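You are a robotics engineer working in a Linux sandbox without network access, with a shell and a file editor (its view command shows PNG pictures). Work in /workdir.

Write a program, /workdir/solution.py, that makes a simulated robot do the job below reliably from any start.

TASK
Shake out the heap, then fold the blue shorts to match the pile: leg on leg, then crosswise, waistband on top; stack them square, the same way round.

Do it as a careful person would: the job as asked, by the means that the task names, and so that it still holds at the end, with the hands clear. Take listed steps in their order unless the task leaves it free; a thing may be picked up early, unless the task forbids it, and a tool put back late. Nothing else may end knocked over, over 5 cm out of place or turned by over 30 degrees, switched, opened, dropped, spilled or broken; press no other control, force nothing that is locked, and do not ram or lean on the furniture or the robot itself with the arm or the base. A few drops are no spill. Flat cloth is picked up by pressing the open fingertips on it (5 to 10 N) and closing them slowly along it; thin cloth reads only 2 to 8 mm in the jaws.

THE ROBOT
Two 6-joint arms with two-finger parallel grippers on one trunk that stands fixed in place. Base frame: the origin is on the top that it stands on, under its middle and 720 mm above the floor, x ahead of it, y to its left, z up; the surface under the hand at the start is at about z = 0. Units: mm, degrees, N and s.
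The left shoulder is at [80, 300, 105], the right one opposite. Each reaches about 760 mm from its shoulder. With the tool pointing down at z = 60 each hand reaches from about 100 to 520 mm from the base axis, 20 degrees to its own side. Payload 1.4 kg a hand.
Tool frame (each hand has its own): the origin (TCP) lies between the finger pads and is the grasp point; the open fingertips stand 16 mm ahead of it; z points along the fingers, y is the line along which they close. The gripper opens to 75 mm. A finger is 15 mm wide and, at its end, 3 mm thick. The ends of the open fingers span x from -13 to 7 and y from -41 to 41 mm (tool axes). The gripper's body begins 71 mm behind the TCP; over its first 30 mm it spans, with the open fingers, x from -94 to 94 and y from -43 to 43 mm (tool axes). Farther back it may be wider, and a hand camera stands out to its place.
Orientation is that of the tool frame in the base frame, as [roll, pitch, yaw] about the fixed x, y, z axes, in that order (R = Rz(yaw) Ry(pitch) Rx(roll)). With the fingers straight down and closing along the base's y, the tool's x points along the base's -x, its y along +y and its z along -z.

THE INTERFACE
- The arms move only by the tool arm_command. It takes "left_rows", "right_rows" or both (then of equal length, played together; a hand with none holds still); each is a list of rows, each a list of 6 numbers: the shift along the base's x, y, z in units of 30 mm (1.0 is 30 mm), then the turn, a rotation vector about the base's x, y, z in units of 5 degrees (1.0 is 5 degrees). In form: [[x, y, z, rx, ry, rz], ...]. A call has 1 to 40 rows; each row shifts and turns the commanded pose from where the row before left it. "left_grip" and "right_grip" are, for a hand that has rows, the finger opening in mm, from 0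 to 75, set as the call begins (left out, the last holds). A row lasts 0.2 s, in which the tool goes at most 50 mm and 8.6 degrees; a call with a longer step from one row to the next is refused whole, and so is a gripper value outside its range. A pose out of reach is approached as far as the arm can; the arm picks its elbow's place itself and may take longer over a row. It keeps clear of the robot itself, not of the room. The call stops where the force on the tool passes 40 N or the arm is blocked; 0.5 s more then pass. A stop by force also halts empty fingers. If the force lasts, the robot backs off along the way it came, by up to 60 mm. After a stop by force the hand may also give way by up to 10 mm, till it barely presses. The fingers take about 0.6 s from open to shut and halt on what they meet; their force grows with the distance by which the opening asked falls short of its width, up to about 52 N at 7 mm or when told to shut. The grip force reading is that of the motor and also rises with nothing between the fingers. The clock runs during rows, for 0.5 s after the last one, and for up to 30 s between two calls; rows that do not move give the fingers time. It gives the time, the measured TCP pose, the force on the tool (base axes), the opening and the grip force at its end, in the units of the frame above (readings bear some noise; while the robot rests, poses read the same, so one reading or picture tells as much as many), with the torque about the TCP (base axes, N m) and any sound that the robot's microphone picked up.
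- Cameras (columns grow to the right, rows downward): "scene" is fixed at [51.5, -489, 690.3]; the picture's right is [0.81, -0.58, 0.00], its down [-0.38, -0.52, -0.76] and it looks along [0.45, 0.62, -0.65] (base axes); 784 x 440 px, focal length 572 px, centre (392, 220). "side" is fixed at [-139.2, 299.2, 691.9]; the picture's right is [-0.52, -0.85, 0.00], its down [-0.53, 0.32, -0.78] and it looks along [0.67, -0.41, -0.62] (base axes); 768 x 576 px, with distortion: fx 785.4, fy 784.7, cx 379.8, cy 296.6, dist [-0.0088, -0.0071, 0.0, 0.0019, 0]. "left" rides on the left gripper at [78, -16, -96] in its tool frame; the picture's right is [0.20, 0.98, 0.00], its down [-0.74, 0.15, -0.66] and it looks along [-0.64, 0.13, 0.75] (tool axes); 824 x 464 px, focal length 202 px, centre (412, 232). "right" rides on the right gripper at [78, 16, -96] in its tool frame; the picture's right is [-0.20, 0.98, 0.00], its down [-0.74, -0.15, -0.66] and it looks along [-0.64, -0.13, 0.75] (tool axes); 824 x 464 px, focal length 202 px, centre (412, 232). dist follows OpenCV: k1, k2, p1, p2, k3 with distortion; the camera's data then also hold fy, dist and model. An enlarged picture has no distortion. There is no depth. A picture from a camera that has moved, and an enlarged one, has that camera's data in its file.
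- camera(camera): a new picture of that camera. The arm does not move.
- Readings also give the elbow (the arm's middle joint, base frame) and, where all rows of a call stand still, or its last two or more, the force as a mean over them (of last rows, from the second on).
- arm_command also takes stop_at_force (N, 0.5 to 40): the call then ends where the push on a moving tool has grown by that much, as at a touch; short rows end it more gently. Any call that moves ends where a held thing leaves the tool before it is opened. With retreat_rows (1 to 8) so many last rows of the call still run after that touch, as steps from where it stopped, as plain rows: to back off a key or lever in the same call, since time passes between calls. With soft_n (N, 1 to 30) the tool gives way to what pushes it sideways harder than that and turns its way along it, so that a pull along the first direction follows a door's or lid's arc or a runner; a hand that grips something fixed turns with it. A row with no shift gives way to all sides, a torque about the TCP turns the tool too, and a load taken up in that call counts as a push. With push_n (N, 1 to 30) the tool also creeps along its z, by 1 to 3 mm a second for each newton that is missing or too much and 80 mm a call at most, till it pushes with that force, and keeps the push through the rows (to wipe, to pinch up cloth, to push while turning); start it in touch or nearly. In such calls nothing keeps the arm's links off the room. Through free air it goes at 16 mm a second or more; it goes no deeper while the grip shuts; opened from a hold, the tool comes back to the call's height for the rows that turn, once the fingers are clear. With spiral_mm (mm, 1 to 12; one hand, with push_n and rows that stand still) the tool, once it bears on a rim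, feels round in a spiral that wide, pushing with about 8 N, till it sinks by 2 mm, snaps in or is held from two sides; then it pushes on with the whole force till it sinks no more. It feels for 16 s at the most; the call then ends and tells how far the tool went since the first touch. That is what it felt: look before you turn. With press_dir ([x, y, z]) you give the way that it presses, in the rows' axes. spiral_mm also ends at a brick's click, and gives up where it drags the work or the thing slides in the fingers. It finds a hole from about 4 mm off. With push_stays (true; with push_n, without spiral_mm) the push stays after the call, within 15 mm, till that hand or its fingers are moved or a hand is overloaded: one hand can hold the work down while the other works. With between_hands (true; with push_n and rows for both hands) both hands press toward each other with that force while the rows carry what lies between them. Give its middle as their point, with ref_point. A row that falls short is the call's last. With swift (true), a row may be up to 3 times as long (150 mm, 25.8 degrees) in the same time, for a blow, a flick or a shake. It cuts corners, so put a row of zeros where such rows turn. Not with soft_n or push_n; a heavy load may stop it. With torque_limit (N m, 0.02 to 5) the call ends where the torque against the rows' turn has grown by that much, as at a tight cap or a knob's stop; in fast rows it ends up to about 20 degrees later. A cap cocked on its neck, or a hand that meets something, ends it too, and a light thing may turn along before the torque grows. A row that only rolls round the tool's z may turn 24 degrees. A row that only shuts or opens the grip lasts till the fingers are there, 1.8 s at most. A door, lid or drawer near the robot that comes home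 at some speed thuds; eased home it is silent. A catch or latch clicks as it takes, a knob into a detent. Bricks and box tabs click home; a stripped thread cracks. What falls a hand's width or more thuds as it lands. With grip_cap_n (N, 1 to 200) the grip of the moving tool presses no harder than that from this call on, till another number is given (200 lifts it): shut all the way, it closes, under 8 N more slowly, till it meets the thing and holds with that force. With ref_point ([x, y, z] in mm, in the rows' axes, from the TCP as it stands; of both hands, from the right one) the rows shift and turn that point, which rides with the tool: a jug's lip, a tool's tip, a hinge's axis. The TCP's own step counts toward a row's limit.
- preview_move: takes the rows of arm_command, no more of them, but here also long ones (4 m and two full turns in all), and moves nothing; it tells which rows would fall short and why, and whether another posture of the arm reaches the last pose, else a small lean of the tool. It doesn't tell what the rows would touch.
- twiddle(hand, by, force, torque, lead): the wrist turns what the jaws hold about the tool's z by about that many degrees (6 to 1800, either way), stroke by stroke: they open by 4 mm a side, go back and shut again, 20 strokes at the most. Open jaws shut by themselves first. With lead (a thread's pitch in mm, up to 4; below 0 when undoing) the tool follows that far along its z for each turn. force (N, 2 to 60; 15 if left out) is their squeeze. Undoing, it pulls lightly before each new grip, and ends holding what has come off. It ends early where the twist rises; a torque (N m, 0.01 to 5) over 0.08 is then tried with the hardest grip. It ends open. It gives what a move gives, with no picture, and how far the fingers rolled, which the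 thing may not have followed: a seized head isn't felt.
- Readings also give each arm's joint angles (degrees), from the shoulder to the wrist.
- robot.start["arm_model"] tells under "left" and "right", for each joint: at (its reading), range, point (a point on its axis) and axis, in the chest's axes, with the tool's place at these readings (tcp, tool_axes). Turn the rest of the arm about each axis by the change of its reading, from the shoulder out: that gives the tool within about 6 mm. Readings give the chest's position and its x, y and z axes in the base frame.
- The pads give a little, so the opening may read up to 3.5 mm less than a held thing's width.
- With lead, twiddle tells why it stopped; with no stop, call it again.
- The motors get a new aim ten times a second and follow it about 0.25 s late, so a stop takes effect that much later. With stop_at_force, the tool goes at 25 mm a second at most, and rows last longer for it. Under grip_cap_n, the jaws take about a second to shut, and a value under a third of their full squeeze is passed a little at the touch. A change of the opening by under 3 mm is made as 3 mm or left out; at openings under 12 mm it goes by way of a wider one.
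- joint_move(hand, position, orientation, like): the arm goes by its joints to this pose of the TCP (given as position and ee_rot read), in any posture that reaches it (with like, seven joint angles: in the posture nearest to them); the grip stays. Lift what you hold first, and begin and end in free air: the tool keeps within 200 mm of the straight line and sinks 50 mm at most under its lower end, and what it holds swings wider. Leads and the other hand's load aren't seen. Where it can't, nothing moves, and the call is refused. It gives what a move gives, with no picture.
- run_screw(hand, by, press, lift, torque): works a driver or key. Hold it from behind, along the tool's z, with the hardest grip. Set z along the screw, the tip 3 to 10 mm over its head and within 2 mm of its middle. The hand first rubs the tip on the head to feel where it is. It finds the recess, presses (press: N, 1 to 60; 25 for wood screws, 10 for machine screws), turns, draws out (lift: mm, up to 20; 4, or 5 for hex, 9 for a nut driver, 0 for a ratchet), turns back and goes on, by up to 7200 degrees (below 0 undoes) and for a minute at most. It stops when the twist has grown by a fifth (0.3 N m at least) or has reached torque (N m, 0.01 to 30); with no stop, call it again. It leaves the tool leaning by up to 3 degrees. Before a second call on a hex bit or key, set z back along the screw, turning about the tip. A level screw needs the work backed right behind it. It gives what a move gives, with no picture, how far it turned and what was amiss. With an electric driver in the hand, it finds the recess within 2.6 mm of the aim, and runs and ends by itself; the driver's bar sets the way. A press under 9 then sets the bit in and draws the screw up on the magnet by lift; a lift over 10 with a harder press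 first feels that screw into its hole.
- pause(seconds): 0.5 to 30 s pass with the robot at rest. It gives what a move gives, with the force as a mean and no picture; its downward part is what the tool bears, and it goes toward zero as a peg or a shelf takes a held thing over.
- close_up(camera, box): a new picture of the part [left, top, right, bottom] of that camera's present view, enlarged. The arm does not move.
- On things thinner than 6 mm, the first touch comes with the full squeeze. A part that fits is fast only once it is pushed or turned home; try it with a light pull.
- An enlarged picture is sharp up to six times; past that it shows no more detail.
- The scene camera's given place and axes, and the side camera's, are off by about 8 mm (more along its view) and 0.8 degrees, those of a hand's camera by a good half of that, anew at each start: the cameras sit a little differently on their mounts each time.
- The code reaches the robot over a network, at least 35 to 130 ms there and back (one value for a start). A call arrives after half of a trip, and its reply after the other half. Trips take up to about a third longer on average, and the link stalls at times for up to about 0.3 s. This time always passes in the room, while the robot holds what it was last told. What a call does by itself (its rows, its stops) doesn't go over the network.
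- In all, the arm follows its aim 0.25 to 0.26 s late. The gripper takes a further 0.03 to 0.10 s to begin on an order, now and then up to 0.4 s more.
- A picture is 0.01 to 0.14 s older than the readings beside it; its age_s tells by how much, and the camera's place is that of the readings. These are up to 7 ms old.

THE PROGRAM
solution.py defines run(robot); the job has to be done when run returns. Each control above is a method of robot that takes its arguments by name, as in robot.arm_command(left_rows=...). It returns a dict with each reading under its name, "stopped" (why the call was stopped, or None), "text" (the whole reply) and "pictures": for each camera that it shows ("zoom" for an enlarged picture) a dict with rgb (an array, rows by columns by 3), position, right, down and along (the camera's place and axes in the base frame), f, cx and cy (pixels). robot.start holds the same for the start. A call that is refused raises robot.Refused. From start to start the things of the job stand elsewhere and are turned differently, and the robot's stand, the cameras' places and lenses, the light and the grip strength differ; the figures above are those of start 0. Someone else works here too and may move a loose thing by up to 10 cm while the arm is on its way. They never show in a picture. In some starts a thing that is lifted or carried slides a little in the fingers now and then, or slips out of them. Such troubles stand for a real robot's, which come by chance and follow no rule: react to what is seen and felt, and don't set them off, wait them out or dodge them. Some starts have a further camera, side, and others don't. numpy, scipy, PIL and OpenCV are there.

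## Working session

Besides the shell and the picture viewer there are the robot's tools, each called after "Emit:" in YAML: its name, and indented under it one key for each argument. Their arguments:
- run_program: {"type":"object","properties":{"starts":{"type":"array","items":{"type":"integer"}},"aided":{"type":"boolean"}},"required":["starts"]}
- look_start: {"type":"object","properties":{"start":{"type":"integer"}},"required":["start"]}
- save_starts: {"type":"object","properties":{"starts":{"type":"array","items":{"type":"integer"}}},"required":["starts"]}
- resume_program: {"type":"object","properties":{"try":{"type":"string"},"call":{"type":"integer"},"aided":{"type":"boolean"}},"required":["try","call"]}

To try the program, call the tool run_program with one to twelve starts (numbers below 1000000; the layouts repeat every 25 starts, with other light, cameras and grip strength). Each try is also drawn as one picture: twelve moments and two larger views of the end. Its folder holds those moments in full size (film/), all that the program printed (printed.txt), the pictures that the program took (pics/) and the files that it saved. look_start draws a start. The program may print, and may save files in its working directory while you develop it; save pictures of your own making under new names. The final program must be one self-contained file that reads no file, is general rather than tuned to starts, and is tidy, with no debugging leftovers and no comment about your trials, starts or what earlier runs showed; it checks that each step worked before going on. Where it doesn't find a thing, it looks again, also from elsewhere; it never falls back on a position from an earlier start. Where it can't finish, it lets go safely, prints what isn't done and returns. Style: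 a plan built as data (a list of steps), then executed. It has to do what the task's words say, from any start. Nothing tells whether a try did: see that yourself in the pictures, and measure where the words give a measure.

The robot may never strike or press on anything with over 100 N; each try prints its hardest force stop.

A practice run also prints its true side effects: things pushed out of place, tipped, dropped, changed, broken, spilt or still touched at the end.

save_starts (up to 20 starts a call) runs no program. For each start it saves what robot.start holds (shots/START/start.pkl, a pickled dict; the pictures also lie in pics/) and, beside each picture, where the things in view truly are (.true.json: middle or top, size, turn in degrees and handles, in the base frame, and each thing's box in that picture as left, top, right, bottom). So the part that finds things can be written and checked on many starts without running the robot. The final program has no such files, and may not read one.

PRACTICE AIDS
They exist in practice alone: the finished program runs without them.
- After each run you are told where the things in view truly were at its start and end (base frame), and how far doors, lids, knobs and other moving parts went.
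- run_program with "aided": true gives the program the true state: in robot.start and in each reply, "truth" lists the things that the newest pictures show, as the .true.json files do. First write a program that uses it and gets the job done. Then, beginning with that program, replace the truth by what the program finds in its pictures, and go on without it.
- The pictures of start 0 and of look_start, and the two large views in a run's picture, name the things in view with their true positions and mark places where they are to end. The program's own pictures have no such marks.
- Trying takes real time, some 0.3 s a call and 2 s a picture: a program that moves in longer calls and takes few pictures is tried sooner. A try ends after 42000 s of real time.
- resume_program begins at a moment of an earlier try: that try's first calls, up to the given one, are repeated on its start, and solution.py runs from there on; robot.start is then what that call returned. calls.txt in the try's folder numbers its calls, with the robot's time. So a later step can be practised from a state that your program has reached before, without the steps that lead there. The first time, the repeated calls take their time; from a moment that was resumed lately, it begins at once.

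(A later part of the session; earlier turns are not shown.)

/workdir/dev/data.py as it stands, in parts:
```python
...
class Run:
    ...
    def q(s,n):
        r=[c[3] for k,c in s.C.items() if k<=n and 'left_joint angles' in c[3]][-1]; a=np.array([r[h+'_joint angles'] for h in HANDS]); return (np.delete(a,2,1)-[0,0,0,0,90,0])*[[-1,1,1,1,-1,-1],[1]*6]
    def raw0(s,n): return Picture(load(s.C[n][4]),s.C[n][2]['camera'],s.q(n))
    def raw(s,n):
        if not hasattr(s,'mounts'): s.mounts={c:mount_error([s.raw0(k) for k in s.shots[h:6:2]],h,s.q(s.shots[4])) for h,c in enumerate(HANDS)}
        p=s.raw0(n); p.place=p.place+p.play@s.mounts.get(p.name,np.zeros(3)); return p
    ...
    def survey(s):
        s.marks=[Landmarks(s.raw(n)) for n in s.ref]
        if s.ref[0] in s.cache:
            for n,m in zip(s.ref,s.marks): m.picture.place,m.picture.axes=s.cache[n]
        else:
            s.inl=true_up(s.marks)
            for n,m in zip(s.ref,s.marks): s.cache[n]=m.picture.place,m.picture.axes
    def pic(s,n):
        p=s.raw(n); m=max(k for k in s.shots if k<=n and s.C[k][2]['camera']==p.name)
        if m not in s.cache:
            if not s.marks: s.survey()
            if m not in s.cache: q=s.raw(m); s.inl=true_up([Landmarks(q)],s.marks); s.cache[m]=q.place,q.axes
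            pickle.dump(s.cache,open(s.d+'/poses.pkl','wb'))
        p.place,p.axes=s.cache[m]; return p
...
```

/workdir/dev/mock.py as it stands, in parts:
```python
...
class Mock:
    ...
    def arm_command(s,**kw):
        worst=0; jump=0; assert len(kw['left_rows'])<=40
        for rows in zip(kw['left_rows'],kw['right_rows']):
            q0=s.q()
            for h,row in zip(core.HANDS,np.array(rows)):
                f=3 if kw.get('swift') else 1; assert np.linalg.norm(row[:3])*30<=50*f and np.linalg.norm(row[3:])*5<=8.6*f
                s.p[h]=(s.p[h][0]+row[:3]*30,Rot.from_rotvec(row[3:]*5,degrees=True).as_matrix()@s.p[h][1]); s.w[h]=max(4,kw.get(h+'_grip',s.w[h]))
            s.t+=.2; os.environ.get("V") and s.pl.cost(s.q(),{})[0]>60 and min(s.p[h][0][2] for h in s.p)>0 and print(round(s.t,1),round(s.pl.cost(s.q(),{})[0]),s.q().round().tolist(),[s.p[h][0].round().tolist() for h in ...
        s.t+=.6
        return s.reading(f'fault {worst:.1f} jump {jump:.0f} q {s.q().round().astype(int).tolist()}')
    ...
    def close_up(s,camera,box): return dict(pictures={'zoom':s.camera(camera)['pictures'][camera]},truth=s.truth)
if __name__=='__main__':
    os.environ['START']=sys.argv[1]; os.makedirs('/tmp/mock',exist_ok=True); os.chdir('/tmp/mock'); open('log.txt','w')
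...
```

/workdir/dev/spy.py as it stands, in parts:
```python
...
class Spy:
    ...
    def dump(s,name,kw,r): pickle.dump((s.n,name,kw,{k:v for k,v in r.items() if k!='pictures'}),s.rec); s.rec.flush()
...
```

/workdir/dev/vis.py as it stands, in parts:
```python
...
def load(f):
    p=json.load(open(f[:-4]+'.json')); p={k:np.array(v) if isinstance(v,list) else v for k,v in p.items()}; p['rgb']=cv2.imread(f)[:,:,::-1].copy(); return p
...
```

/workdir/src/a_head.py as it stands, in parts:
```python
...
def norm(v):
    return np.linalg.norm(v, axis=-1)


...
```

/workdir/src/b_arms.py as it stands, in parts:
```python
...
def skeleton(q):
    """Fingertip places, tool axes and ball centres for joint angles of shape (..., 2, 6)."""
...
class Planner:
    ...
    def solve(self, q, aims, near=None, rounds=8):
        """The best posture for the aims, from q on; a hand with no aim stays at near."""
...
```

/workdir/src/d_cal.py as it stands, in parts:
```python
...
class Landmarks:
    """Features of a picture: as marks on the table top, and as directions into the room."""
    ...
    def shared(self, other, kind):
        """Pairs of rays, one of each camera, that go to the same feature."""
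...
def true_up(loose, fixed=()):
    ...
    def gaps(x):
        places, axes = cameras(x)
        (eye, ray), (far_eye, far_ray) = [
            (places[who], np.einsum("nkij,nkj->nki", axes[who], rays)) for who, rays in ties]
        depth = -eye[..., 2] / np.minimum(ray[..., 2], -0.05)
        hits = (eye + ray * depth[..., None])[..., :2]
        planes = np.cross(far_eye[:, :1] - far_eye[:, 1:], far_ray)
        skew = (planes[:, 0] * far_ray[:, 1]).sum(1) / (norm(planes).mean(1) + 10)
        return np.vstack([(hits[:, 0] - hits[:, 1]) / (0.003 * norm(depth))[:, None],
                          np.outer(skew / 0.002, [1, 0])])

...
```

```bash
cd /workdir && cat > /tmp/a.py <<'E'
import sys; sys.path.insert(0,'/workdir/dev')
from data import *
from multiprocessing import Pool
def f(a):
    run,s=a; R=Run(run,s); o=[]
    sh=[n for n,c in R.C.items() if c[1]=='arm_command' and c[2].get('left_grip')==0 and c[2].get('right_grip')==0][1:]
    for n in sh:
        for h in(0,1):
            sl=lambda A:np.degrees(np.arcsin(A[2,1]))
            out=f"{s} #{n} {HANDS[h][0]} w{R.C[n][3][HANDS[h]+'_grip_width']} open {R.C[n-1][3].get(HANDS[h]+'_grip_width')} roll {R.q(n)[h,5]:.0f} read slant: above {sl(skeleton(R.q(n-2))[1][h]):.1f} pressed {sl(skeleton(R.q(n-1))[1][h]):.1f} shut {sl(skeleton(R.q(n))[1][h]):.1f} pitch {np.degrees(np.arcsin(skeleton(R.q(n))[1][h][2,0])):.1f} z {skeleton(R.q(n-1))[0][h,2]:.1f}"
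            for k in ([k for k in R.shots if k<n and R.C[k][2]['camera']==HANDS[h]][-1],[k for k in R.shots if k>n and R.C[k][2]['camera']==HANDS[h]][0]):
                R.cache.pop(k,None); p,r=R.pic(k),R.raw(k); T=p.axes@r.axes.T; tip,A,_=skeleton(R.q(k)); t=p.place+T@(tip[h]-r.place)
                out+=f" | true-read {sl(T@A[h])-sl(A[h]):.1f} dz {t[2]-tip[h,2]:.1f} {R.inl}"
            o.append(out)
    return o
for o in Pool(2).map(f,[('014',s) for s in(108,116,117,118,119,110)]+[('013',10)]): print(*o,sep='\n')
E
OMP_NUM_THREADS=1 python3 /tmp/a.py
```

```text
108 #76 l w3.0 open 49.8 roll -113 read slant: above 0.0 pressed 1.0 shut -2.9 pitch -0.6 z 1.0 | true-read -4.4 dz 0.9 [[7], [1]] | true-read -1.3 dz -7.9 [[3], [2]]
108 #76 r w3.6 open 74.9 roll 42 read slant: above 0.0 pressed 0.8 shut 0.4 pitch -28.4 z 7.3 | true-read 0.3 dz -2.7 [[2], [7]] | true-read -0.9 dz 0.7 [[3], [5]]
108 #101 l w2.3 open 35.6 roll 55 read slant: above -6.9 pressed -7.3 shut -8.1 pitch -14.4 z 3.4 | true-read 4.0 dz 2.3 [[1], [30]] | true-read 3.5 dz -1.8 [[1], [8]]
108 #101 r w2.3 open 35.6 roll -35 read slant: above -7.4 pressed -6.4 shut -7.5 pitch -26.1 z 7.0 | true-read 0.6 dz -4.8 [[4], [1]] | true-read -0.5 dz -1.5 [[1], [1]]
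116 #97 l w3.9 open 49.9 roll -90 read slant: above -0.1 pressed -0.2 shut -4.3 pitch -1.0 z 2.2 | true-read -2.7 dz -7.6 [[0], [1]] | true-read -0.4 dz -0.5 [[1], [3]]
116 #97 r w2.3 open 74.9 roll 16 read slant: above 0.9 pressed 0.2 shut 1.2 pitch -41.4 z 1.4 | true-read -6.1 dz 2.1 [[0], [3]] | true-read -0.1 dz 1.8 [[0], [8]]
116 #122 l w2.0 open 35.9 roll 73 read slant: above -6.6 pressed -7.2 shut -6.4 pitch -15.2 z 4.1 | true-read 0.6 dz 1.8 [[4], [49]] | true-read 0.5 dz 0.4 [[0], [22]]
116 #122 r w1.6 open 35.9 roll -20 read slant: above -7.0 pressed -5.2 shut -5.3 pitch -35.9 z 0.4 | true-read -1.2 dz 5.8 [[0], [1]] | true-read -10.9 dz -5.1 [[0], [2]]
117 #78 l w0.8 open 49.7 roll -93 read slant: above 0.6 pressed 1.0 shut -2.4 pitch -0.3 z 5.8 | true-read 0.0 dz 1.6 [[3], [1]] | true-read -2.8 dz 3.0 [[3], [2]]
117 #78 r w2.7 open 42.1 roll 21 read slant: above 1.1 pressed 0.9 shut 1.7 pitch -41.7 z 11.7 | true-read 0.8 dz -3.0 [[3], [2]] | true-read -1.5 dz -5.9 [[0], [3]]
118 #78 l w2.3 open 49.9 roll -93 read slant: above -0.3 pressed 0.4 shut -2.9 pitch -2.0 z 4.6 | true-read 0.6 dz 0.8 [[4], [2]] | true-read -0.2 dz 1.0 [[8], [1]]
118 #78 r w2.0 open 74.5 roll 43 read slant: above 0.3 pressed 0.6 shut -0.3 pitch -38.5 z 6.9 | true-read 1.4 dz -1.6 [[0], [9]] | true-read 0.3 dz -5.8 [[0], [5]]
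118 #103 l w2.3 open 35.9 roll 66 read slant: above 0.8 pressed 0.1 shut -0.6 pitch -17.8 z 4.9 | true-read 0.3 dz -1.8 [[1], [89]] | true-read 0.1 dz 4.0 [[1], [56]]
118 #103 r w2.0 open 35.9 roll -36 read slant: above -0.6 pressed 1.0 shut -0.0 pitch -29.9 z 4.9 | true-read -0.1 dz 1.5 [[11], [2]] | true-read 0.4 dz -2.1 [[7], [0]]
119 #76 l w2.4 open 49.5 roll 20 read slant: above 0.7 pressed -0.2 shut 1.0 pitch -20.8 z -1.2 | true-read 2.9 dz 2.8 [[1], [5]] | true-read 4.2 dz -0.3 [[1], [3]]
119 #76 r w1.9 open 71.8 roll 48 read slant: above 0.2 pressed -0.6 shut -0.1 pitch -20.9 z -0.1 | true-read 1.8 dz 5.6 [[0], [13]] | true-read 1.2 dz -1.4 [[0], [6]]
119 #101 l w3.4 open 46.0 roll 51 read slant: above -0.0 pressed -0.4 shut -0.9 pitch -14.4 z 3.8 | true-read 4.3 dz 1.1 [[0], [81]] | true-read 4.0 dz 2.1 [[1], [55]]
119 #101 r w2.4 open 45.6 roll -40 read slant: above -0.3 pressed 0.2 shut -1.4 pitch -13.3 z 0.7 | true-read -3.6 dz -1.7 [[6], [0]] | true-read -2.2 dz -3.8 [[2], [1]]
110 #78 l w2.9 open 49.6 roll 24 read slant: above 0.3 pressed 0.8 shut 3.2 pitch -0.1 z 3.4 | true-read 0.1 dz 1.1 [[1], [4]] | true-read -0.7 dz 0.8 [[5], [3]]
110 #78 r w5.2 open 41.8 roll 38 read slant: above 0.2 pressed 0.6 shut 1.0 pitch -34.5 z 5.9 | true-read -2.0 dz -5.8 [[0], [11]] | true-read -1.5 dz -7.5 [[0], [5]]
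110 #103 l w2.3 open 46.1 roll 66 read slant: above -5.8 pressed -5.9 shut -7.9 pitch -16.1 z 3.9 | true-read 0.9 dz 7.8 [[0], [52]] | true-read 0.3 dz 1.5 [[3], [22]]
110 #103 r w2.0 open 45.8 roll -28 read slant: above -6.6 pressed -4.5 shut -4.7 pitch -31.5 z 6.5 | true-read -0.5 dz -1.0 [[4], [2]] | true-read -2.2 dz -0.2 [[2], [0]]
10 #77 l w4.0 open 59.5 roll -106 read slant: above -0.3 pressed 1.7 shut -2.5 pitch 5.8 z 0.5 | true-read -0.7 dz -2.0 [[0], [2]] | true-read -2.2 dz 2.8 [[1], [1]]
10 #77 r w5.9 open 71.8 roll 27 read slant: above 0.9 pressed 0.9 shut 1.2 pitch -33.1 z 5.3 | true-read -2.5 dz -3.0 [[1], [1]] | true-read -5.1 dz 4.1 [[0], [2]]
10 #103 l w6.5 open 50.1 roll 55 read slant: above -0.5 pressed -1.6 shut -4.9 pitch -14.1 z 2.7 | true-read 0.7 dz 1.2 [[3], [52]] | true-read 0.4 dz 1.5 [[1], [17]]
10 #103 r w3.6 open 43.8 roll -32 read slant: above -0.1 pressed -0.5 shut -2.8 pitch -14.1 z 4.4 | true-read -2.1 dz -4.4 [[4], [1]] | true-read -2.5 dz -0.8 [[3], [0]]
```

```bash
cd /workdir && cat > dev/joff.py <<'E'
import sys; sys.path.insert(0,'/workdir/dev')
from data import *
from multiprocessing import Pool
def f(a):
    run,s=a; R=Run(run,s); R.cache={}; R.survey(); inl0=np.array(R.inl); o=[]
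    for i,k in enumerate(R.shots):
        c=R.C[k][2]['camera']
        if c not in HANDS: continue
        p,r=R.pic(k),R.raw(k); o.append(dict(s=s,k=k,h=HANDS.index(c),q=R.q(k),T=p.axes@r.axes.T,p=p.place,r=r.place,inl=inl0[:,i] if i<7 else np.array(R.inl)[:,0],mount=R.mounts[c],prev=R.q(max(n for n in R.C if n<k and R.C[n][1]=='arm_command' and len(R.C[n][2]['left_rows'])>1)-1)))
    return o
if __name__=='__main__':
    D=sum(Pool(2).map(f,[('014',s) for s in(108,116,118,119,110,102,115,124)]+[('013',10)]),[]); pickle.dump(D,open('/tmp/joff.pkl','wb'))
E
OMP_NUM_THREADS=1 python3 dev/joff.py; cat > /tmp/b.py <<'E'
import sys; sys.path.insert(0,'/workdir/dev')
from data import *
D=pickle.load(open('/tmp/joff.pkl','rb'))
for s in(108,119,118):
  for h in(0,1):
    for d in D:
        if d['s']==s and d['h']==h and d['inl'].sum()>=25:
            q=d['q']; t,A,_=skeleton(q); J=np.array([Rotation.from_matrix(skeleton(q+.1*np.eye(6)[j])[1][h]@A[h].T).as_rotvec(degrees=True)/.1 for j in(3,4,5)]).T
            rv=Rotation.from_matrix(d['T']).as_rotvec(degrees=True); print(s,h,d['k'],q[h].round().astype(int),'wrist',np.linalg.solve(J,rv),'tool',rv@A[h],'tip',d['p']+d['T']@(t[h]-d['r'])-t[h],d['inl'])
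E
python3 /tmp/b.py
```

```text
108 0 3 [  66  -16   89   82   35 -107] wrist [-2.6  1.2  4.1] tool [1.7 1.8 5.6] tip [2.6 1.8 4.6] [79  4]
108 0 7 [ 26   5  61  84  53 -93] wrist [-3.1  1.   3.7] tool [1.8 1.1 6.2] tip [-0.1 -2.4  2.9] [111 124]
108 0 11 [-24 -21  53  82  -3 -87] wrist [-4.1  1.3  3.7] tool [4.2 1.1 3.4] tip [-4.7 -3.4  9.3] [ 28 149]
108 0 18 [-35  -2 118  44  -3  -9] wrist [-3.5  0.5  4.3] tool [ 1.  -3.4  4.1] tip [ 9.2 -9.2  3.4] [33  3]
108 0 43 [-24 -21  53  82  -4 -86] wrist [-3.9  1.2  3.8] tool [4.  1.  3.5] tip [-3.7 -4.2 10.9] [ 84 231]
108 0 49 [-35  -8 124  65   0  10] wrist [-3.6  0.3  4.1] tool [-0.3 -3.6  4.1] tip [11.2 -9.9 -1.5] [23 18]
108 0 64 [-24 -21  53  82  -3 -86] wrist [-4.   1.5  3.9] tool [4.1 1.2 3.7] tip [-4.2 -4.9 10.4] [ 84 198]
108 0 82 [-8  2 42 86  0 24] wrist [-3.5  2.   4.2] tool [ 0.4 -4.   4.2] tip [10.  -7.8  8.5] [  0 108]
108 0 89 [-22 -21  52  83  -2 -85] wrist [-4.2  1.3  3.7] tool [4.3 1.  3.6] tip [-4.2 -3.9  9. ] [ 84 207]
108 0 95 [-24  58  32  82  25  55] wrist [-2.6  0.8  4.8] tool [-1.5 -2.   5.9] tip [ 8.9 -5.9  2.3] [ 1 30]
108 0 106 [-65  40  29  42   0 -52] wrist [-2.6  0.9  4.9] tool [ 2.6 -0.9  4.9] tip [-3.1 -5.   1. ] [ 6 59]
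108 0 111 [-47  73  30  16  -3 -93] wrist [-2.5  1.1  4.9] tool [2.4 1.2 4.8] tip [-2.  -3.   4.3] [ 0 28]
108 0 117 [  66  -16   88   83   35 -108] wrist [-2.6  1.2  4. ] tool [1.6 1.8 5.5] tip [2.6 1.4 4.4] [131  83]
108 1 4 [-70 -10  80  82 -35 104] wrist [-0.  -0.5  2.8] tool [0.1 0.5 2.8] tip [ 2.9 -2.8 -0.8] [75  5]
108 1 8 [ 24 -21  53  83   3  88] wrist [0.2 0.4 2.1] tool [ 0.2 -0.4  2.1] tip [ 2.9 -0.2 -0.8] [ 49 179]
108 1 12 [-26   4  61  82 -53  92] wrist [-0.4  0.2  2.7] tool [-0.2 -0.2  2.4] tip [ 5.4 -4.1  0.7] [105 156]
108 1 44 [-26   4  62  81 -53  92] wrist [-0.3  0.1  2.6] tool [-0.2 -0.1  2.4] tip [ 5.  -4.5 -0.3] [116 236]
108 1 50 [ 57   9 107  63   0  12] wrist [0.5 0.4 3.3] tool [0.5 0.3 3.3] tip [ 6.6 -4.5 -3.8] [23  7]
108 1 65 [-26   4  62  82 -53  92] wrist [-0.2  0.1  2.6] tool [-0.1 -0.1  2.4] tip [ 5.8 -3.4  0.8] [123 233]
108 1 83 [ 16  -1  56  86  -5 114] wrist [ 0.4 -0.2  2.1] tool [ 0.4 -0.   2.1] tip [ 0.5 -0.4 -8.3] [ 56 164]
108 1 90 [-26   4  63  82 -53  93] wrist [-0.3  0.1  2.7] tool [-0.2 -0.1  2.5] tip [ 5.4 -3.9  0.5] [139 232]
108 1 107 [ -19   -8   75   86   20 -114] wrist [-0.2 -1.   2.6] tool [ 0.6 -0.8  2.7] tip [ 1.7 -0.1 -6.4] [ 43 124]
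108 1 112 [ -15   57   33   81    3 -115] wrist [-0.  -1.   2.8] tool [ 0.4 -0.9  2.8] tip [ 0.2 -1.7 -3.2] [11 56]
108 1 118 [-69  -9  79  82 -35 104] wrist [-0.1 -0.5  2.9] tool [0.1 0.5 2.8] tip [ 2.1 -2.7 -1.6] [136  82]
119 0 3 [  65  -16   89   82   35 -107] wrist [-3.5 -0.4  3. ] tool [2.9 0.4 5. ] tip [-0.8  2.9  2.4] [49 13]
119 0 7 [ 26   4  63  82  53 -94] wrist [-3.9 -0.7  2.4] tool [ 2.4 -0.5  5.4] tip [1.2 0.8 0.5] [ 72 113]
119 0 11 [-23 -21  54  82  -3 -88] wrist [-4.1 -0.4  2. ] tool [ 4.1 -0.5  1.8] tip [ 0.2  0.1 11.9] [ 29 157]
119 0 17 [-20 -19 131  53   9  28] wrist [-4.3 -0.4  2.6] tool [-2.4 -3.5  3.2] tip [15.2 -6.8  0.8] [30 30]
119 0 42 [-23 -20  52  82  -3 -86] wrist [-3.8 -0.4  2.3] tool [ 3.8 -0.7  2.1] tip [ 0.3 -1.6 13. ] [ 80 229]
119 0 65 [-24 -21  53  82  -4 -86] wrist [-4.1 -0.3  2.2] tool [ 4.1 -0.6  1.9] tip [ 1.  -0.5 12.9] [ 81 215]
119 0 82 [ -9  -7  60  86  -4 114] wrist [-3.7  1.   2.7] tool [-3.8  0.6  2.4] tip [ 8.8 -7.9  9.9] [ 34 178]
119 0 89 [-24 -21  54  83  -4 -86] wrist [-3.8 -0.5  2.4] tool [ 3.8 -0.7  2.1] tip [ 1.8 -0.2 16.3] [ 77 225]
119 0 95 [-19  38  65  66  16  55] wrist [-4.1 -0.1  2.5] tool [-3.3 -2.2  3.6] tip [14.9 -5.1  1.1] [ 0 81]
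119 0 102 [-22  39  76  57  12  51] wrist [-4.2 -0.   2.4] tool [-3.2 -2.6  3.3] tip [14.6 -4.9  2.1] [ 1 55]
119 0 106 [-67  32  30  70   3 -94] wrist [-2.4 -1.1  3. ] tool [ 2.5 -0.9  3.1] tip [  4.7 -10.7   1.3] [19 24]
119 0 117 [  66  -16   89   82   35 -109] wrist [-3.3 -0.3  3. ] tool [2.7 0.5 4.9] tip [-0.3  2.9  1.2] [127  91]
119 1 4 [-70  -9  80  82 -35 104] wrist [-2.1  1.1 -0.1] tool [-2.  -0.7 -1.3] tip [-2.1 -8.1 -3.8] [47  4]
119 1 8 [ 23 -21  54  83   3  88] wrist [-3.5  1.5  0.5] tool [-3.4 -1.7  0.7] tip [ 7.5 -0.  14.5] [ 41 162]
119 1 12 [-26   5  60  82 -53  92] wrist [-2.2  1.7 -0.7] tool [-1.4 -1.7 -2.4] tip [ 7.9  0.9 -2.9] [ 72 105]
119 1 43 [-26   4  62  82 -53  92] wrist [-2.   1.7 -0.9] tool [-1.3 -1.7 -2.5] tip [ 8.7  1.3 -2.6] [106 181]
119 1 66 [-26   5  61  82 -53  92] wrist [-2.1  1.7 -0.8] tool [-1.3 -1.7 -2.5] tip [ 8.4  1.4 -2.7] [ 97 190]
119 1 83 [ 20   2  52  84  -7 114] wrist [-3.1  1.3 -0.3] tool [-3.3  0.  -0.6] tip [8.2 6.1 5.7] [ 57 231]
119 1 90 [-26   5  61  82 -53  93] wrist [-2.   1.7 -0.8] tool [-1.3 -1.6 -2.4] tip [ 8.5  1.4 -2.8] [103 195]
119 1 107 [-63 -34  87  86  -7  93] wrist [-2.9 -0.6 -1.5] tool [-2.8  0.7 -1.9] tip [ 2.7 -1.3  8.7] [ 9 41]
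119 1 118 [-70  -9  80  82 -35 106] wrist [-2.   1.3 -0.1] tool [-1.9 -0.8 -1.3] tip [-0.6 -6.9 -3.8] [96 84]
118 0 3 [  66  -17   90   82   35 -107] wrist [ 1.5 -1.1  3.2] tool [-0.8 -1.5  2.4] tip [ 1.2 -4.4 -7.4] [126  26]
118 0 7 [ 26   4  62  82  53 -94] wrist [ 1.  -1.9  2.6] tool [-0.5 -1.9  1.8] tip [ 0.5  3.2 -7.1] [125 199]
118 0 11 [-24 -21  54  82  -3 -88] wrist [ 1.6 -1.8  3.6] tool [-1.6 -1.8  3.7] tip [ 0.5  8.5 -9.2] [ 36 143]
118 0 18 [ -7 -11 127  47   7  23] wrist [ 1.6 -1.6  3.1] tool [-0.8  2.1  2.9] tip [-0.3 12.4 -2.1] [47 12]
118 0 23 [ -9  -4 132  34   4  20] wrist [ 1.2 -1.6  3.2] tool [-1.1  1.7  3.1] tip [ 1.4 15.3 -1.5] [21  6]
118 0 43 [-23 -21  54  82  -3 -86] wrist [ 1.8 -2.   3.7] tool [-1.9 -1.8  3.8] tip [ 1.4  7.4 -7.2] [ 76 215]
118 0 66 [-23 -21  54  84  -4 -86] wrist [ 1.9 -2.1  3.7] tool [-2.  -2.   3.8] tip [ 1.9  7.  -4.2] [ 74 220]
118 0 84 [ 7  3 45 86 -1 47] wrist [ 2.3 -0.5  4.7] tool [1.3 1.9 4.7] tip [16.  36.   8.6] [17 51]
118 0 91 [-24 -21  53  84  -4 -86] wrist [ 1.9 -1.9  3.7] tool [-2.  -1.8  3.8] tip [ 3.2  7.1 -5.1] [ 69 211]
118 0 97 [-10  44  57  70  21  67] wrist [ 1.8 -2.1  3.4] tool [0.8 2.6 2.8] tip [-1.9  8.1 -1.8] [ 1 89]
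118 0 104 [-12  45  66  63  17  66] wrist [ 1.5 -1.7  2.8] tool [0.6 2.2 2.4] tip [-0.2  7.4  4. ] [ 1 56]
118 0 108 [-65  25  31  82   5 -86] wrist [ 2.8 -2.1  4. ] tool [-2.9 -2.   3.7] tip [  5.5  14.2 -14. ] [65 36]
118 0 119 [  66  -16   89   82   35 -107] wrist [ 1.5 -1.2  3.2] tool [-0.8 -1.5  2.4] tip [ 1.7 -4.6 -6.9] [175 104]
118 1 4 [-70 -10  79  82 -35 104] wrist [-0.9 -0.8  2. ] tool [-0.5  0.9  1.5] tip [ 3.  -6.   2.7] [66 12]
118 1 8 [ 24 -21  53  83   3  88] wrist [-2.5 -0.6  2.4] tool [-2.5  0.5  2.6] tip [-2.7  5.8  7.6] [ 76 184]
118 1 12 [-26   4  61  82 -53  92] wrist [-1.5 -0.7  2. ] tool [-0.9  0.8  0.8] tip [2.5 1.5 4.5] [128 163]
118 1 28 [66 56 36 69 24 47] wrist [-1.4 -0.2  1.2] tool [-1.1 -0.7  1.8] tip [-7.6 14.3 -5.6] [70  1]
118 1 34 [61 64 30 73 16 45] wrist [-1.6  0.5  1.5] tool [-0.8 -1.4  1.9] tip [-2.  12.8 -5.1] [42  0]
118 1 44 [-26   6  62  81 -52  92] wrist [-1.4 -0.8  1.9] tool [-0.8  0.8  0.8] tip [3.6 1.6 4.6] [ 81 229]
118 1 67 [-26   6  61  82 -52  92] wrist [-1.4 -0.8  2. ] tool [-0.9  0.8  0.8] tip [3.2 1.8 3.8] [ 68 239]
118 1 85 [ 30  11  43  86  -5 114] wrist [-1.8 -0.3  1.6] tool [-1.5  1.   1.5] tip [ 1.4 10.8  7. ] [ 44 278]
118 1 92 [-25   4  62  81 -52  93] wrist [-1.5 -0.7  2. ] tool [-0.9  0.8  0.7] tip [2.7 2.  5. ] [133 254]
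118 1 120 [-70  -9  80  83 -35 105] wrist [-0.9 -1.   2.1] tool [-0.4  1.1  1.7] tip [ 1.9 -4.7  1.6] [113  96]
```

```bash
cd /workdir && cat > dev/ba.py <<'E'
# free bundle adjustment of all hand pictures of a try; keeps poses and their information matrix
import sys; sys.path.insert(0,'/workdir/dev')
from data import *
from multiprocessing import Pool
def f(a):
    run,s=a; R=Run(run,s); ks=[k for k in R.shots if R.C[k][2]['camera'] in HANDS or k==R.shots[6]]
    raws=[R.raw0(k) for k in ks]; M=[Landmarks(R.pic(k)) for k in ks]; N=len(ks)
    pairs=list(itertools.combinations(range(N),2)); ties=[]
    for kind in(0,1):
        rays=[M[i].shared(M[j],kind) for i,j in pairs]; ties.append((np.repeat(pairs,[len(r) for r in rays],0),np.concatenate(rays)))
    P0=np.array([r.place for r in raws]); A0=np.array([r.axes for r in raws])
    x=np.array([np.r_[m.picture.place-r.place,Rotation.from_matrix(m.picture.axes@r.axes.T).as_rotvec(degrees=True)] for m,r in zip(M,raws)]).ravel()
    def gaps(x):
        X=x.reshape(-1,6); places=P0+X[:,:3]; axes=Rotation.from_rotvec(X[:,3:],degrees=True).as_matrix()@A0
        (eye,ray),(fe,fr)=[(places[w],np.einsum("nkij,nkj->nki",axes[w],r)) for w,r in ties]
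        depth=-eye[...,2]/np.minimum(ray[...,2],-.05); hits=(eye+ray*depth[...,None])[...,:2]; pl=np.cross(fe[:,:1]-fe[:,1:],fr); sk=(pl[:,0]*fr[:,1]).sum(1)/(norm(pl).mean(1)+10)
        return np.vstack([(hits[:,0]-hits[:,1])/(.003*norm(depth))[:,None],np.outer(sk/.002,[1,0])])
    pr=np.tile([1/12]*3+[1/3]*3,N)**2; who=np.vstack([t[0] for t in ties])
    for sc in(8,5,3,2,1.5,1.2):
        g=gaps(x); w=1/(1+(g**2).sum(1,keepdims=True)/sc**2); S=np.array([((gaps(x+1e-3*e)-g)*w).ravel()/1e-3 for e in np.eye(len(x))]); H=S@S.T; b=H@x-S@(g*w).ravel(); x=np.linalg.solve(H+np.diag(pr),b)
    inl=[int((norm(g)<1.5)[(who==i).any(1)].sum()) for i in range(N)]
    return dict(run=run,s=s,ks=ks,names=[r.name for r in raws],q=[R.q(k) for k in ks],P0=P0,A0=A0,x=x,H=H,b=b,inl=inl,mounts=R.mounts)
if __name__=='__main__':
    pickle.dump(Pool(2).map(f,[('014',s) for s in(108,116,118,119,110,102,115,124,103,112,114,117)]+[('013',10),('012',10),('012',23),('012',21)],1),open('/tmp/ba.pkl','wb'))
E
time OMP_NUM_THREADS=1 OPENBLAS_NUM_THREADS=1 python3 dev/ba.py
cat > dev/ba2.py <<'E'
import sys; sys.path.insert(0,'/workdir/dev')
from data import *
from scipy.optimize import minimize
D=pickle.load(open('/tmp/ba.pkl','rb'))
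def jac(q,h,P):
    t,A,B=skeleton(q); J=[];tq=[]; m=np.zeros(21); m[[2,3,4,6,8,9,11,12,13]]=[.3,.3,.5,.4,.4,.4,.4,.15,.15]
    for j in range(6):
        t2,A2,B2=skeleton(q+.01*np.eye(6)[j]); T=A2[h]@A[h].T; J.append(np.r_[t2[h]+T@(P-t[h])-P,Rotation.from_matrix(T).as_rotvec(degrees=True)]/.01); tq.append(-9.81e-3*m@(B2[h,:,2]-B[h,:,2])/np.radians(.01))
    return np.array(J).T,np.array(tq),A[h]
names='o1 o2 o3 o4 o5 o6 ms mt s1 s2 s3 s4 s5 s6 c2 c3 c4 c5 b4 b5 ns nt'.split()
for d in D:
    N=len(d['ks']); cols=[];kind=[]; mean=np.zeros(6*N); C=np.zeros((2,18,6*N))
    for i,(c,q) in enumerate(zip(d['names'],d['q'])):
        sl=slice(6*i,6*i+6)
        def add(v,k): z=np.zeros(6*N); z[sl]=v; cols.append(z); kind.append(k)
        if c=='scene' or d['inl'][i]<60:
            for j in range(6): add(np.eye(6)[j]*([6,.5] if c=='scene' else [50,10])[j//3],-1)
        if c=='scene': continue
        h=HANDS.index(c); J,tq,A=jac(q,h,d['P0'][i]); mean[6*i:6*i+3]=A@d['mounts'][c]
        C[h,:6,sl]=J.T; C[h,6:9,6*i:6*i+3]=A.T; C[h,9:12,6*i+3:6*i+6]=A.T; C[h,12:16,sl]=(J*tq).T[1:5]; C[h,16:18,sl]=(J*np.tanh(tq/.1)).T[3:5]
        for j in range(6): add(J[:,j],8+j); add(np.eye(6)[j],20+j//3)
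    d['M']=C.sum(0)[12:18].T; d['G']=np.array(cols+list(C.reshape(36,-1))).T; d['kind']=np.array(kind+[0,1,2,3,4,5,6,6,6,7,7,7,14,15,16,17,18,19]*2); d['mean']=mean
    w,V=np.linalg.eigh(d['H']*.25); ok=w>1e-5; d['L']=(V[:,ok]*np.sqrt(w[ok])).T; d['y']=(V[:,ok].T@d['b']*.25)/np.sqrt(w[ok])-d['L']@mean; d['LG']=d['L']@d['G']; d['LM']=d['L']@d['M']
def nll(p,show=False):
    sig=np.r_[np.exp(p[:22]),1]; tot=0; g=np.zeros(28)
    for d in D:
        B=d['LG']*sig[d['kind']]; K=B@B.T+np.eye(len(B)); Ki=np.linalg.inv(K); r=d['y']-d['LM']@p[22:]; a=Ki@r; tot+=.5*r@a+.5*np.linalg.slogdet(K)[1]
        th=B.T@a; g[:22]+=np.bincount(d['kind']%23,((Ki@B)*B).sum(0)-th**2,23)[:22]; g[22:]-=d['LM'].T@a
        if show: v=(th*sig[d['kind']])[-36:].reshape(2,18); print(d['s'],round(r@a/len(r),2),v[0,:12],v[1,:12])
    return tot,g
p=minimize(nll,np.r_[np.log([.5,.5,.5,2,2,3,1,.3]+[.2]*6+[.03,.03,.2,.2,.2,.2,.5,.1]),np.zeros(6)],jac=True,method='L-BFGS-B').x
nll(p,True); print(dict(zip(names,np.exp(p[:22]).round(3).tolist())),p[22:].round(3).tolist())
E
time python3 dev/ba2.py
```

```text
108 0.66 [-0.8 -0.4 -0.1 -3.6  0.7  3.8 -0.5  0.6 -2.4  0.   0.   0. ] [-1.1 -0.1  0.  -0.4 -0.7  2.  -0.  -0.4  1.6  0.4 -0.2  0. ]
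116 1.84 [ 1.1  0.1 -0.  -1.4  2.1  1.2 -2.4  4.5 -2.2  0.2  0.3 -0.3] [ 0.1 -0.2 -0.1 -3.  -1.7 -3.8 -0.3 -0.3 -1.   0.   0.4 -0. ]
118 1.92 [ 0.9  0.   0.1  1.4 -1.1  3.9  0.9  5.1  1.1  0.2 -0.3 -0.3] [ 1.3 -0.5  0.3 -2.6 -0.3  2.1  1.4 -1.4  0.9 -0.2 -0.2  0.1]
119 0.87 [-0.3 -0.4 -0.2 -4.1 -0.2  2.4 -0.5 -0.3 -0.2 -0.2 -0.4  0.1] [ 0.8 -0.1 -0.1 -3.5  1.5  0.6 -0.8  0.7  0.5  0.1 -0.3 -0. ]
110 1.59 [ 0.8 -0.3 -0.4 -0.7  2.3  2.7  0.9  0.2 -2.  -0.1 -0.1  0. ] [-0.1 -0.2 -0.3 -0.2 -0.2 -2.7 -0.4  2.4 -0.3  0.1  0.1 -0.2]
102 0.43 [ 0.1  0.1 -0.1  2.3  1.9 -1.9 -0.2  0.2 -1.2 -0.3  0.  -0. ] [-0.9  0.3  0.2  2.2 -0.6 -6.7  0.3 -0.9  1.3  0.1  0.1 -0. ]
115 1.07 [-0.3 -0.  -0.  -3.   2.  -1.5  2.  -0.7  0.3 -0.3  0.   0. ] [-0.7 -0.  -0.  -0.1  1.1 -5.2 -0.7  1.4  0.2  0.3 -0.3 -0.2]
124 0.42 [-0.6 -0.5 -0.3 -0.7 -0.8  0.5  1.1  1.1 -1.4  0.2 -0.3 -0.1] [-0.4 -0.  -0.2  0.4  0.5 -0.7 -0.7  0.9 -0.6  0.3 -0.1 -0.1]
103 0.71 [ 0.2  0.2 -0.   1.3 -2.4 -0.7 -1.1 -0.1  0.1 -0.5 -0.2  0. ] [ 1.1 -0.2 -0.  -2.4  0.5  3.   0.7 -0.  -0.2  0.5 -0.1  0. ]
112 0.81 [-1.1 -0.1 -0.2  1.   1.1  1.2  1.1  0.2 -1.7 -0.2 -0.2 -0. ] [-0.6  0.4 -0.   5.8  1.6 -2.2 -1.1  0.5  2.5 -0.3 -0.  -0.1]
114 1.69 [ 0.1 -0.2  0.  -0.  -0.9 -2.2 -2.4  1.  -1.2  0.6 -0.  -0.1] [ 0.2  0.1  0.1 -1.1 -0.8  1.3 -0.3 -0.2  0.9  0.  -0.2  0. ]
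117 0.52 [ 1.1  0.2 -0.1  1.7  0.3  0.3  0.3  1.1  0.3 -0.3  0.1 -0.1] [-0.   0.   0.1 -0.3 -0.9  1.2  0.8  0.7 -0.9 -0.1  0.4 -0. ]
10 0.43 [ 0.5 -0.1 -0.1 -1.   2.4  3.2 -1.5 -0.2  0.  -0.3  0.1  0.1] [-0.3  0.   0.  -0.7 -0.2 -2.6  1.7  0.4  2.2  0.4 -0.5 -0. ]
10 0.78 [ 0.5 -0.3 -0.2 -0.8  2.2  3.1 -0.9  0.2  0.6 -0.3 -0.   0. ] [-0.3 -0.2  0.  -0.4 -0.3 -2.7 -0.1 -0.4  2.1  0.4 -0.2 -0. ]
23 0.94 [-0.4  0.  -0.  -0.3 -0.7 -1.  -0.7  1.3  0.1 -0.1 -0.1 -0.1] [ 0.3  0.2  0.3  0.5  1.1  1.1  0.9  0.2  0.5 -0.  -0.4  0. ]
21 0.96 [-0.2 -0.1 -0.3  1.  -2.9 -1.7  1.7  0.8 -0.9  0.4 -0.2 -0.1] [ 0.8  0.  -0.2 -1.1  0.5 -3.6  0.1  0.  -0.7  0.  -0.3 -0. ]
{'o1': 0.7, 'o2': 0.301, 'o3': 0.325, 'o4': 2.06, 'o5': 1.391, 'o6': 2.694, 'ms': 1.691, 'mt': 0.297, 's1': 0.181, 's2': 0.267, 's3': 0.005, 's4': 0.004, 's5': 0.389, 's6': 0.234, 'c2': 0.018, 'c3': 0.071, 'c4': 0.052, 'c5': 0.833, 'b4': 0.02, 'b5': 0.217, 'ns': 2.695, 'nt': 0.055} [0.043, 0.084, 0.268, -0.226, 0.043, -0.068]
real	4m27.093s
user	7m29.446s
sys	0m14.368s

real	0m36.253s
user	1m3.983s
sys	0m0.169s
```

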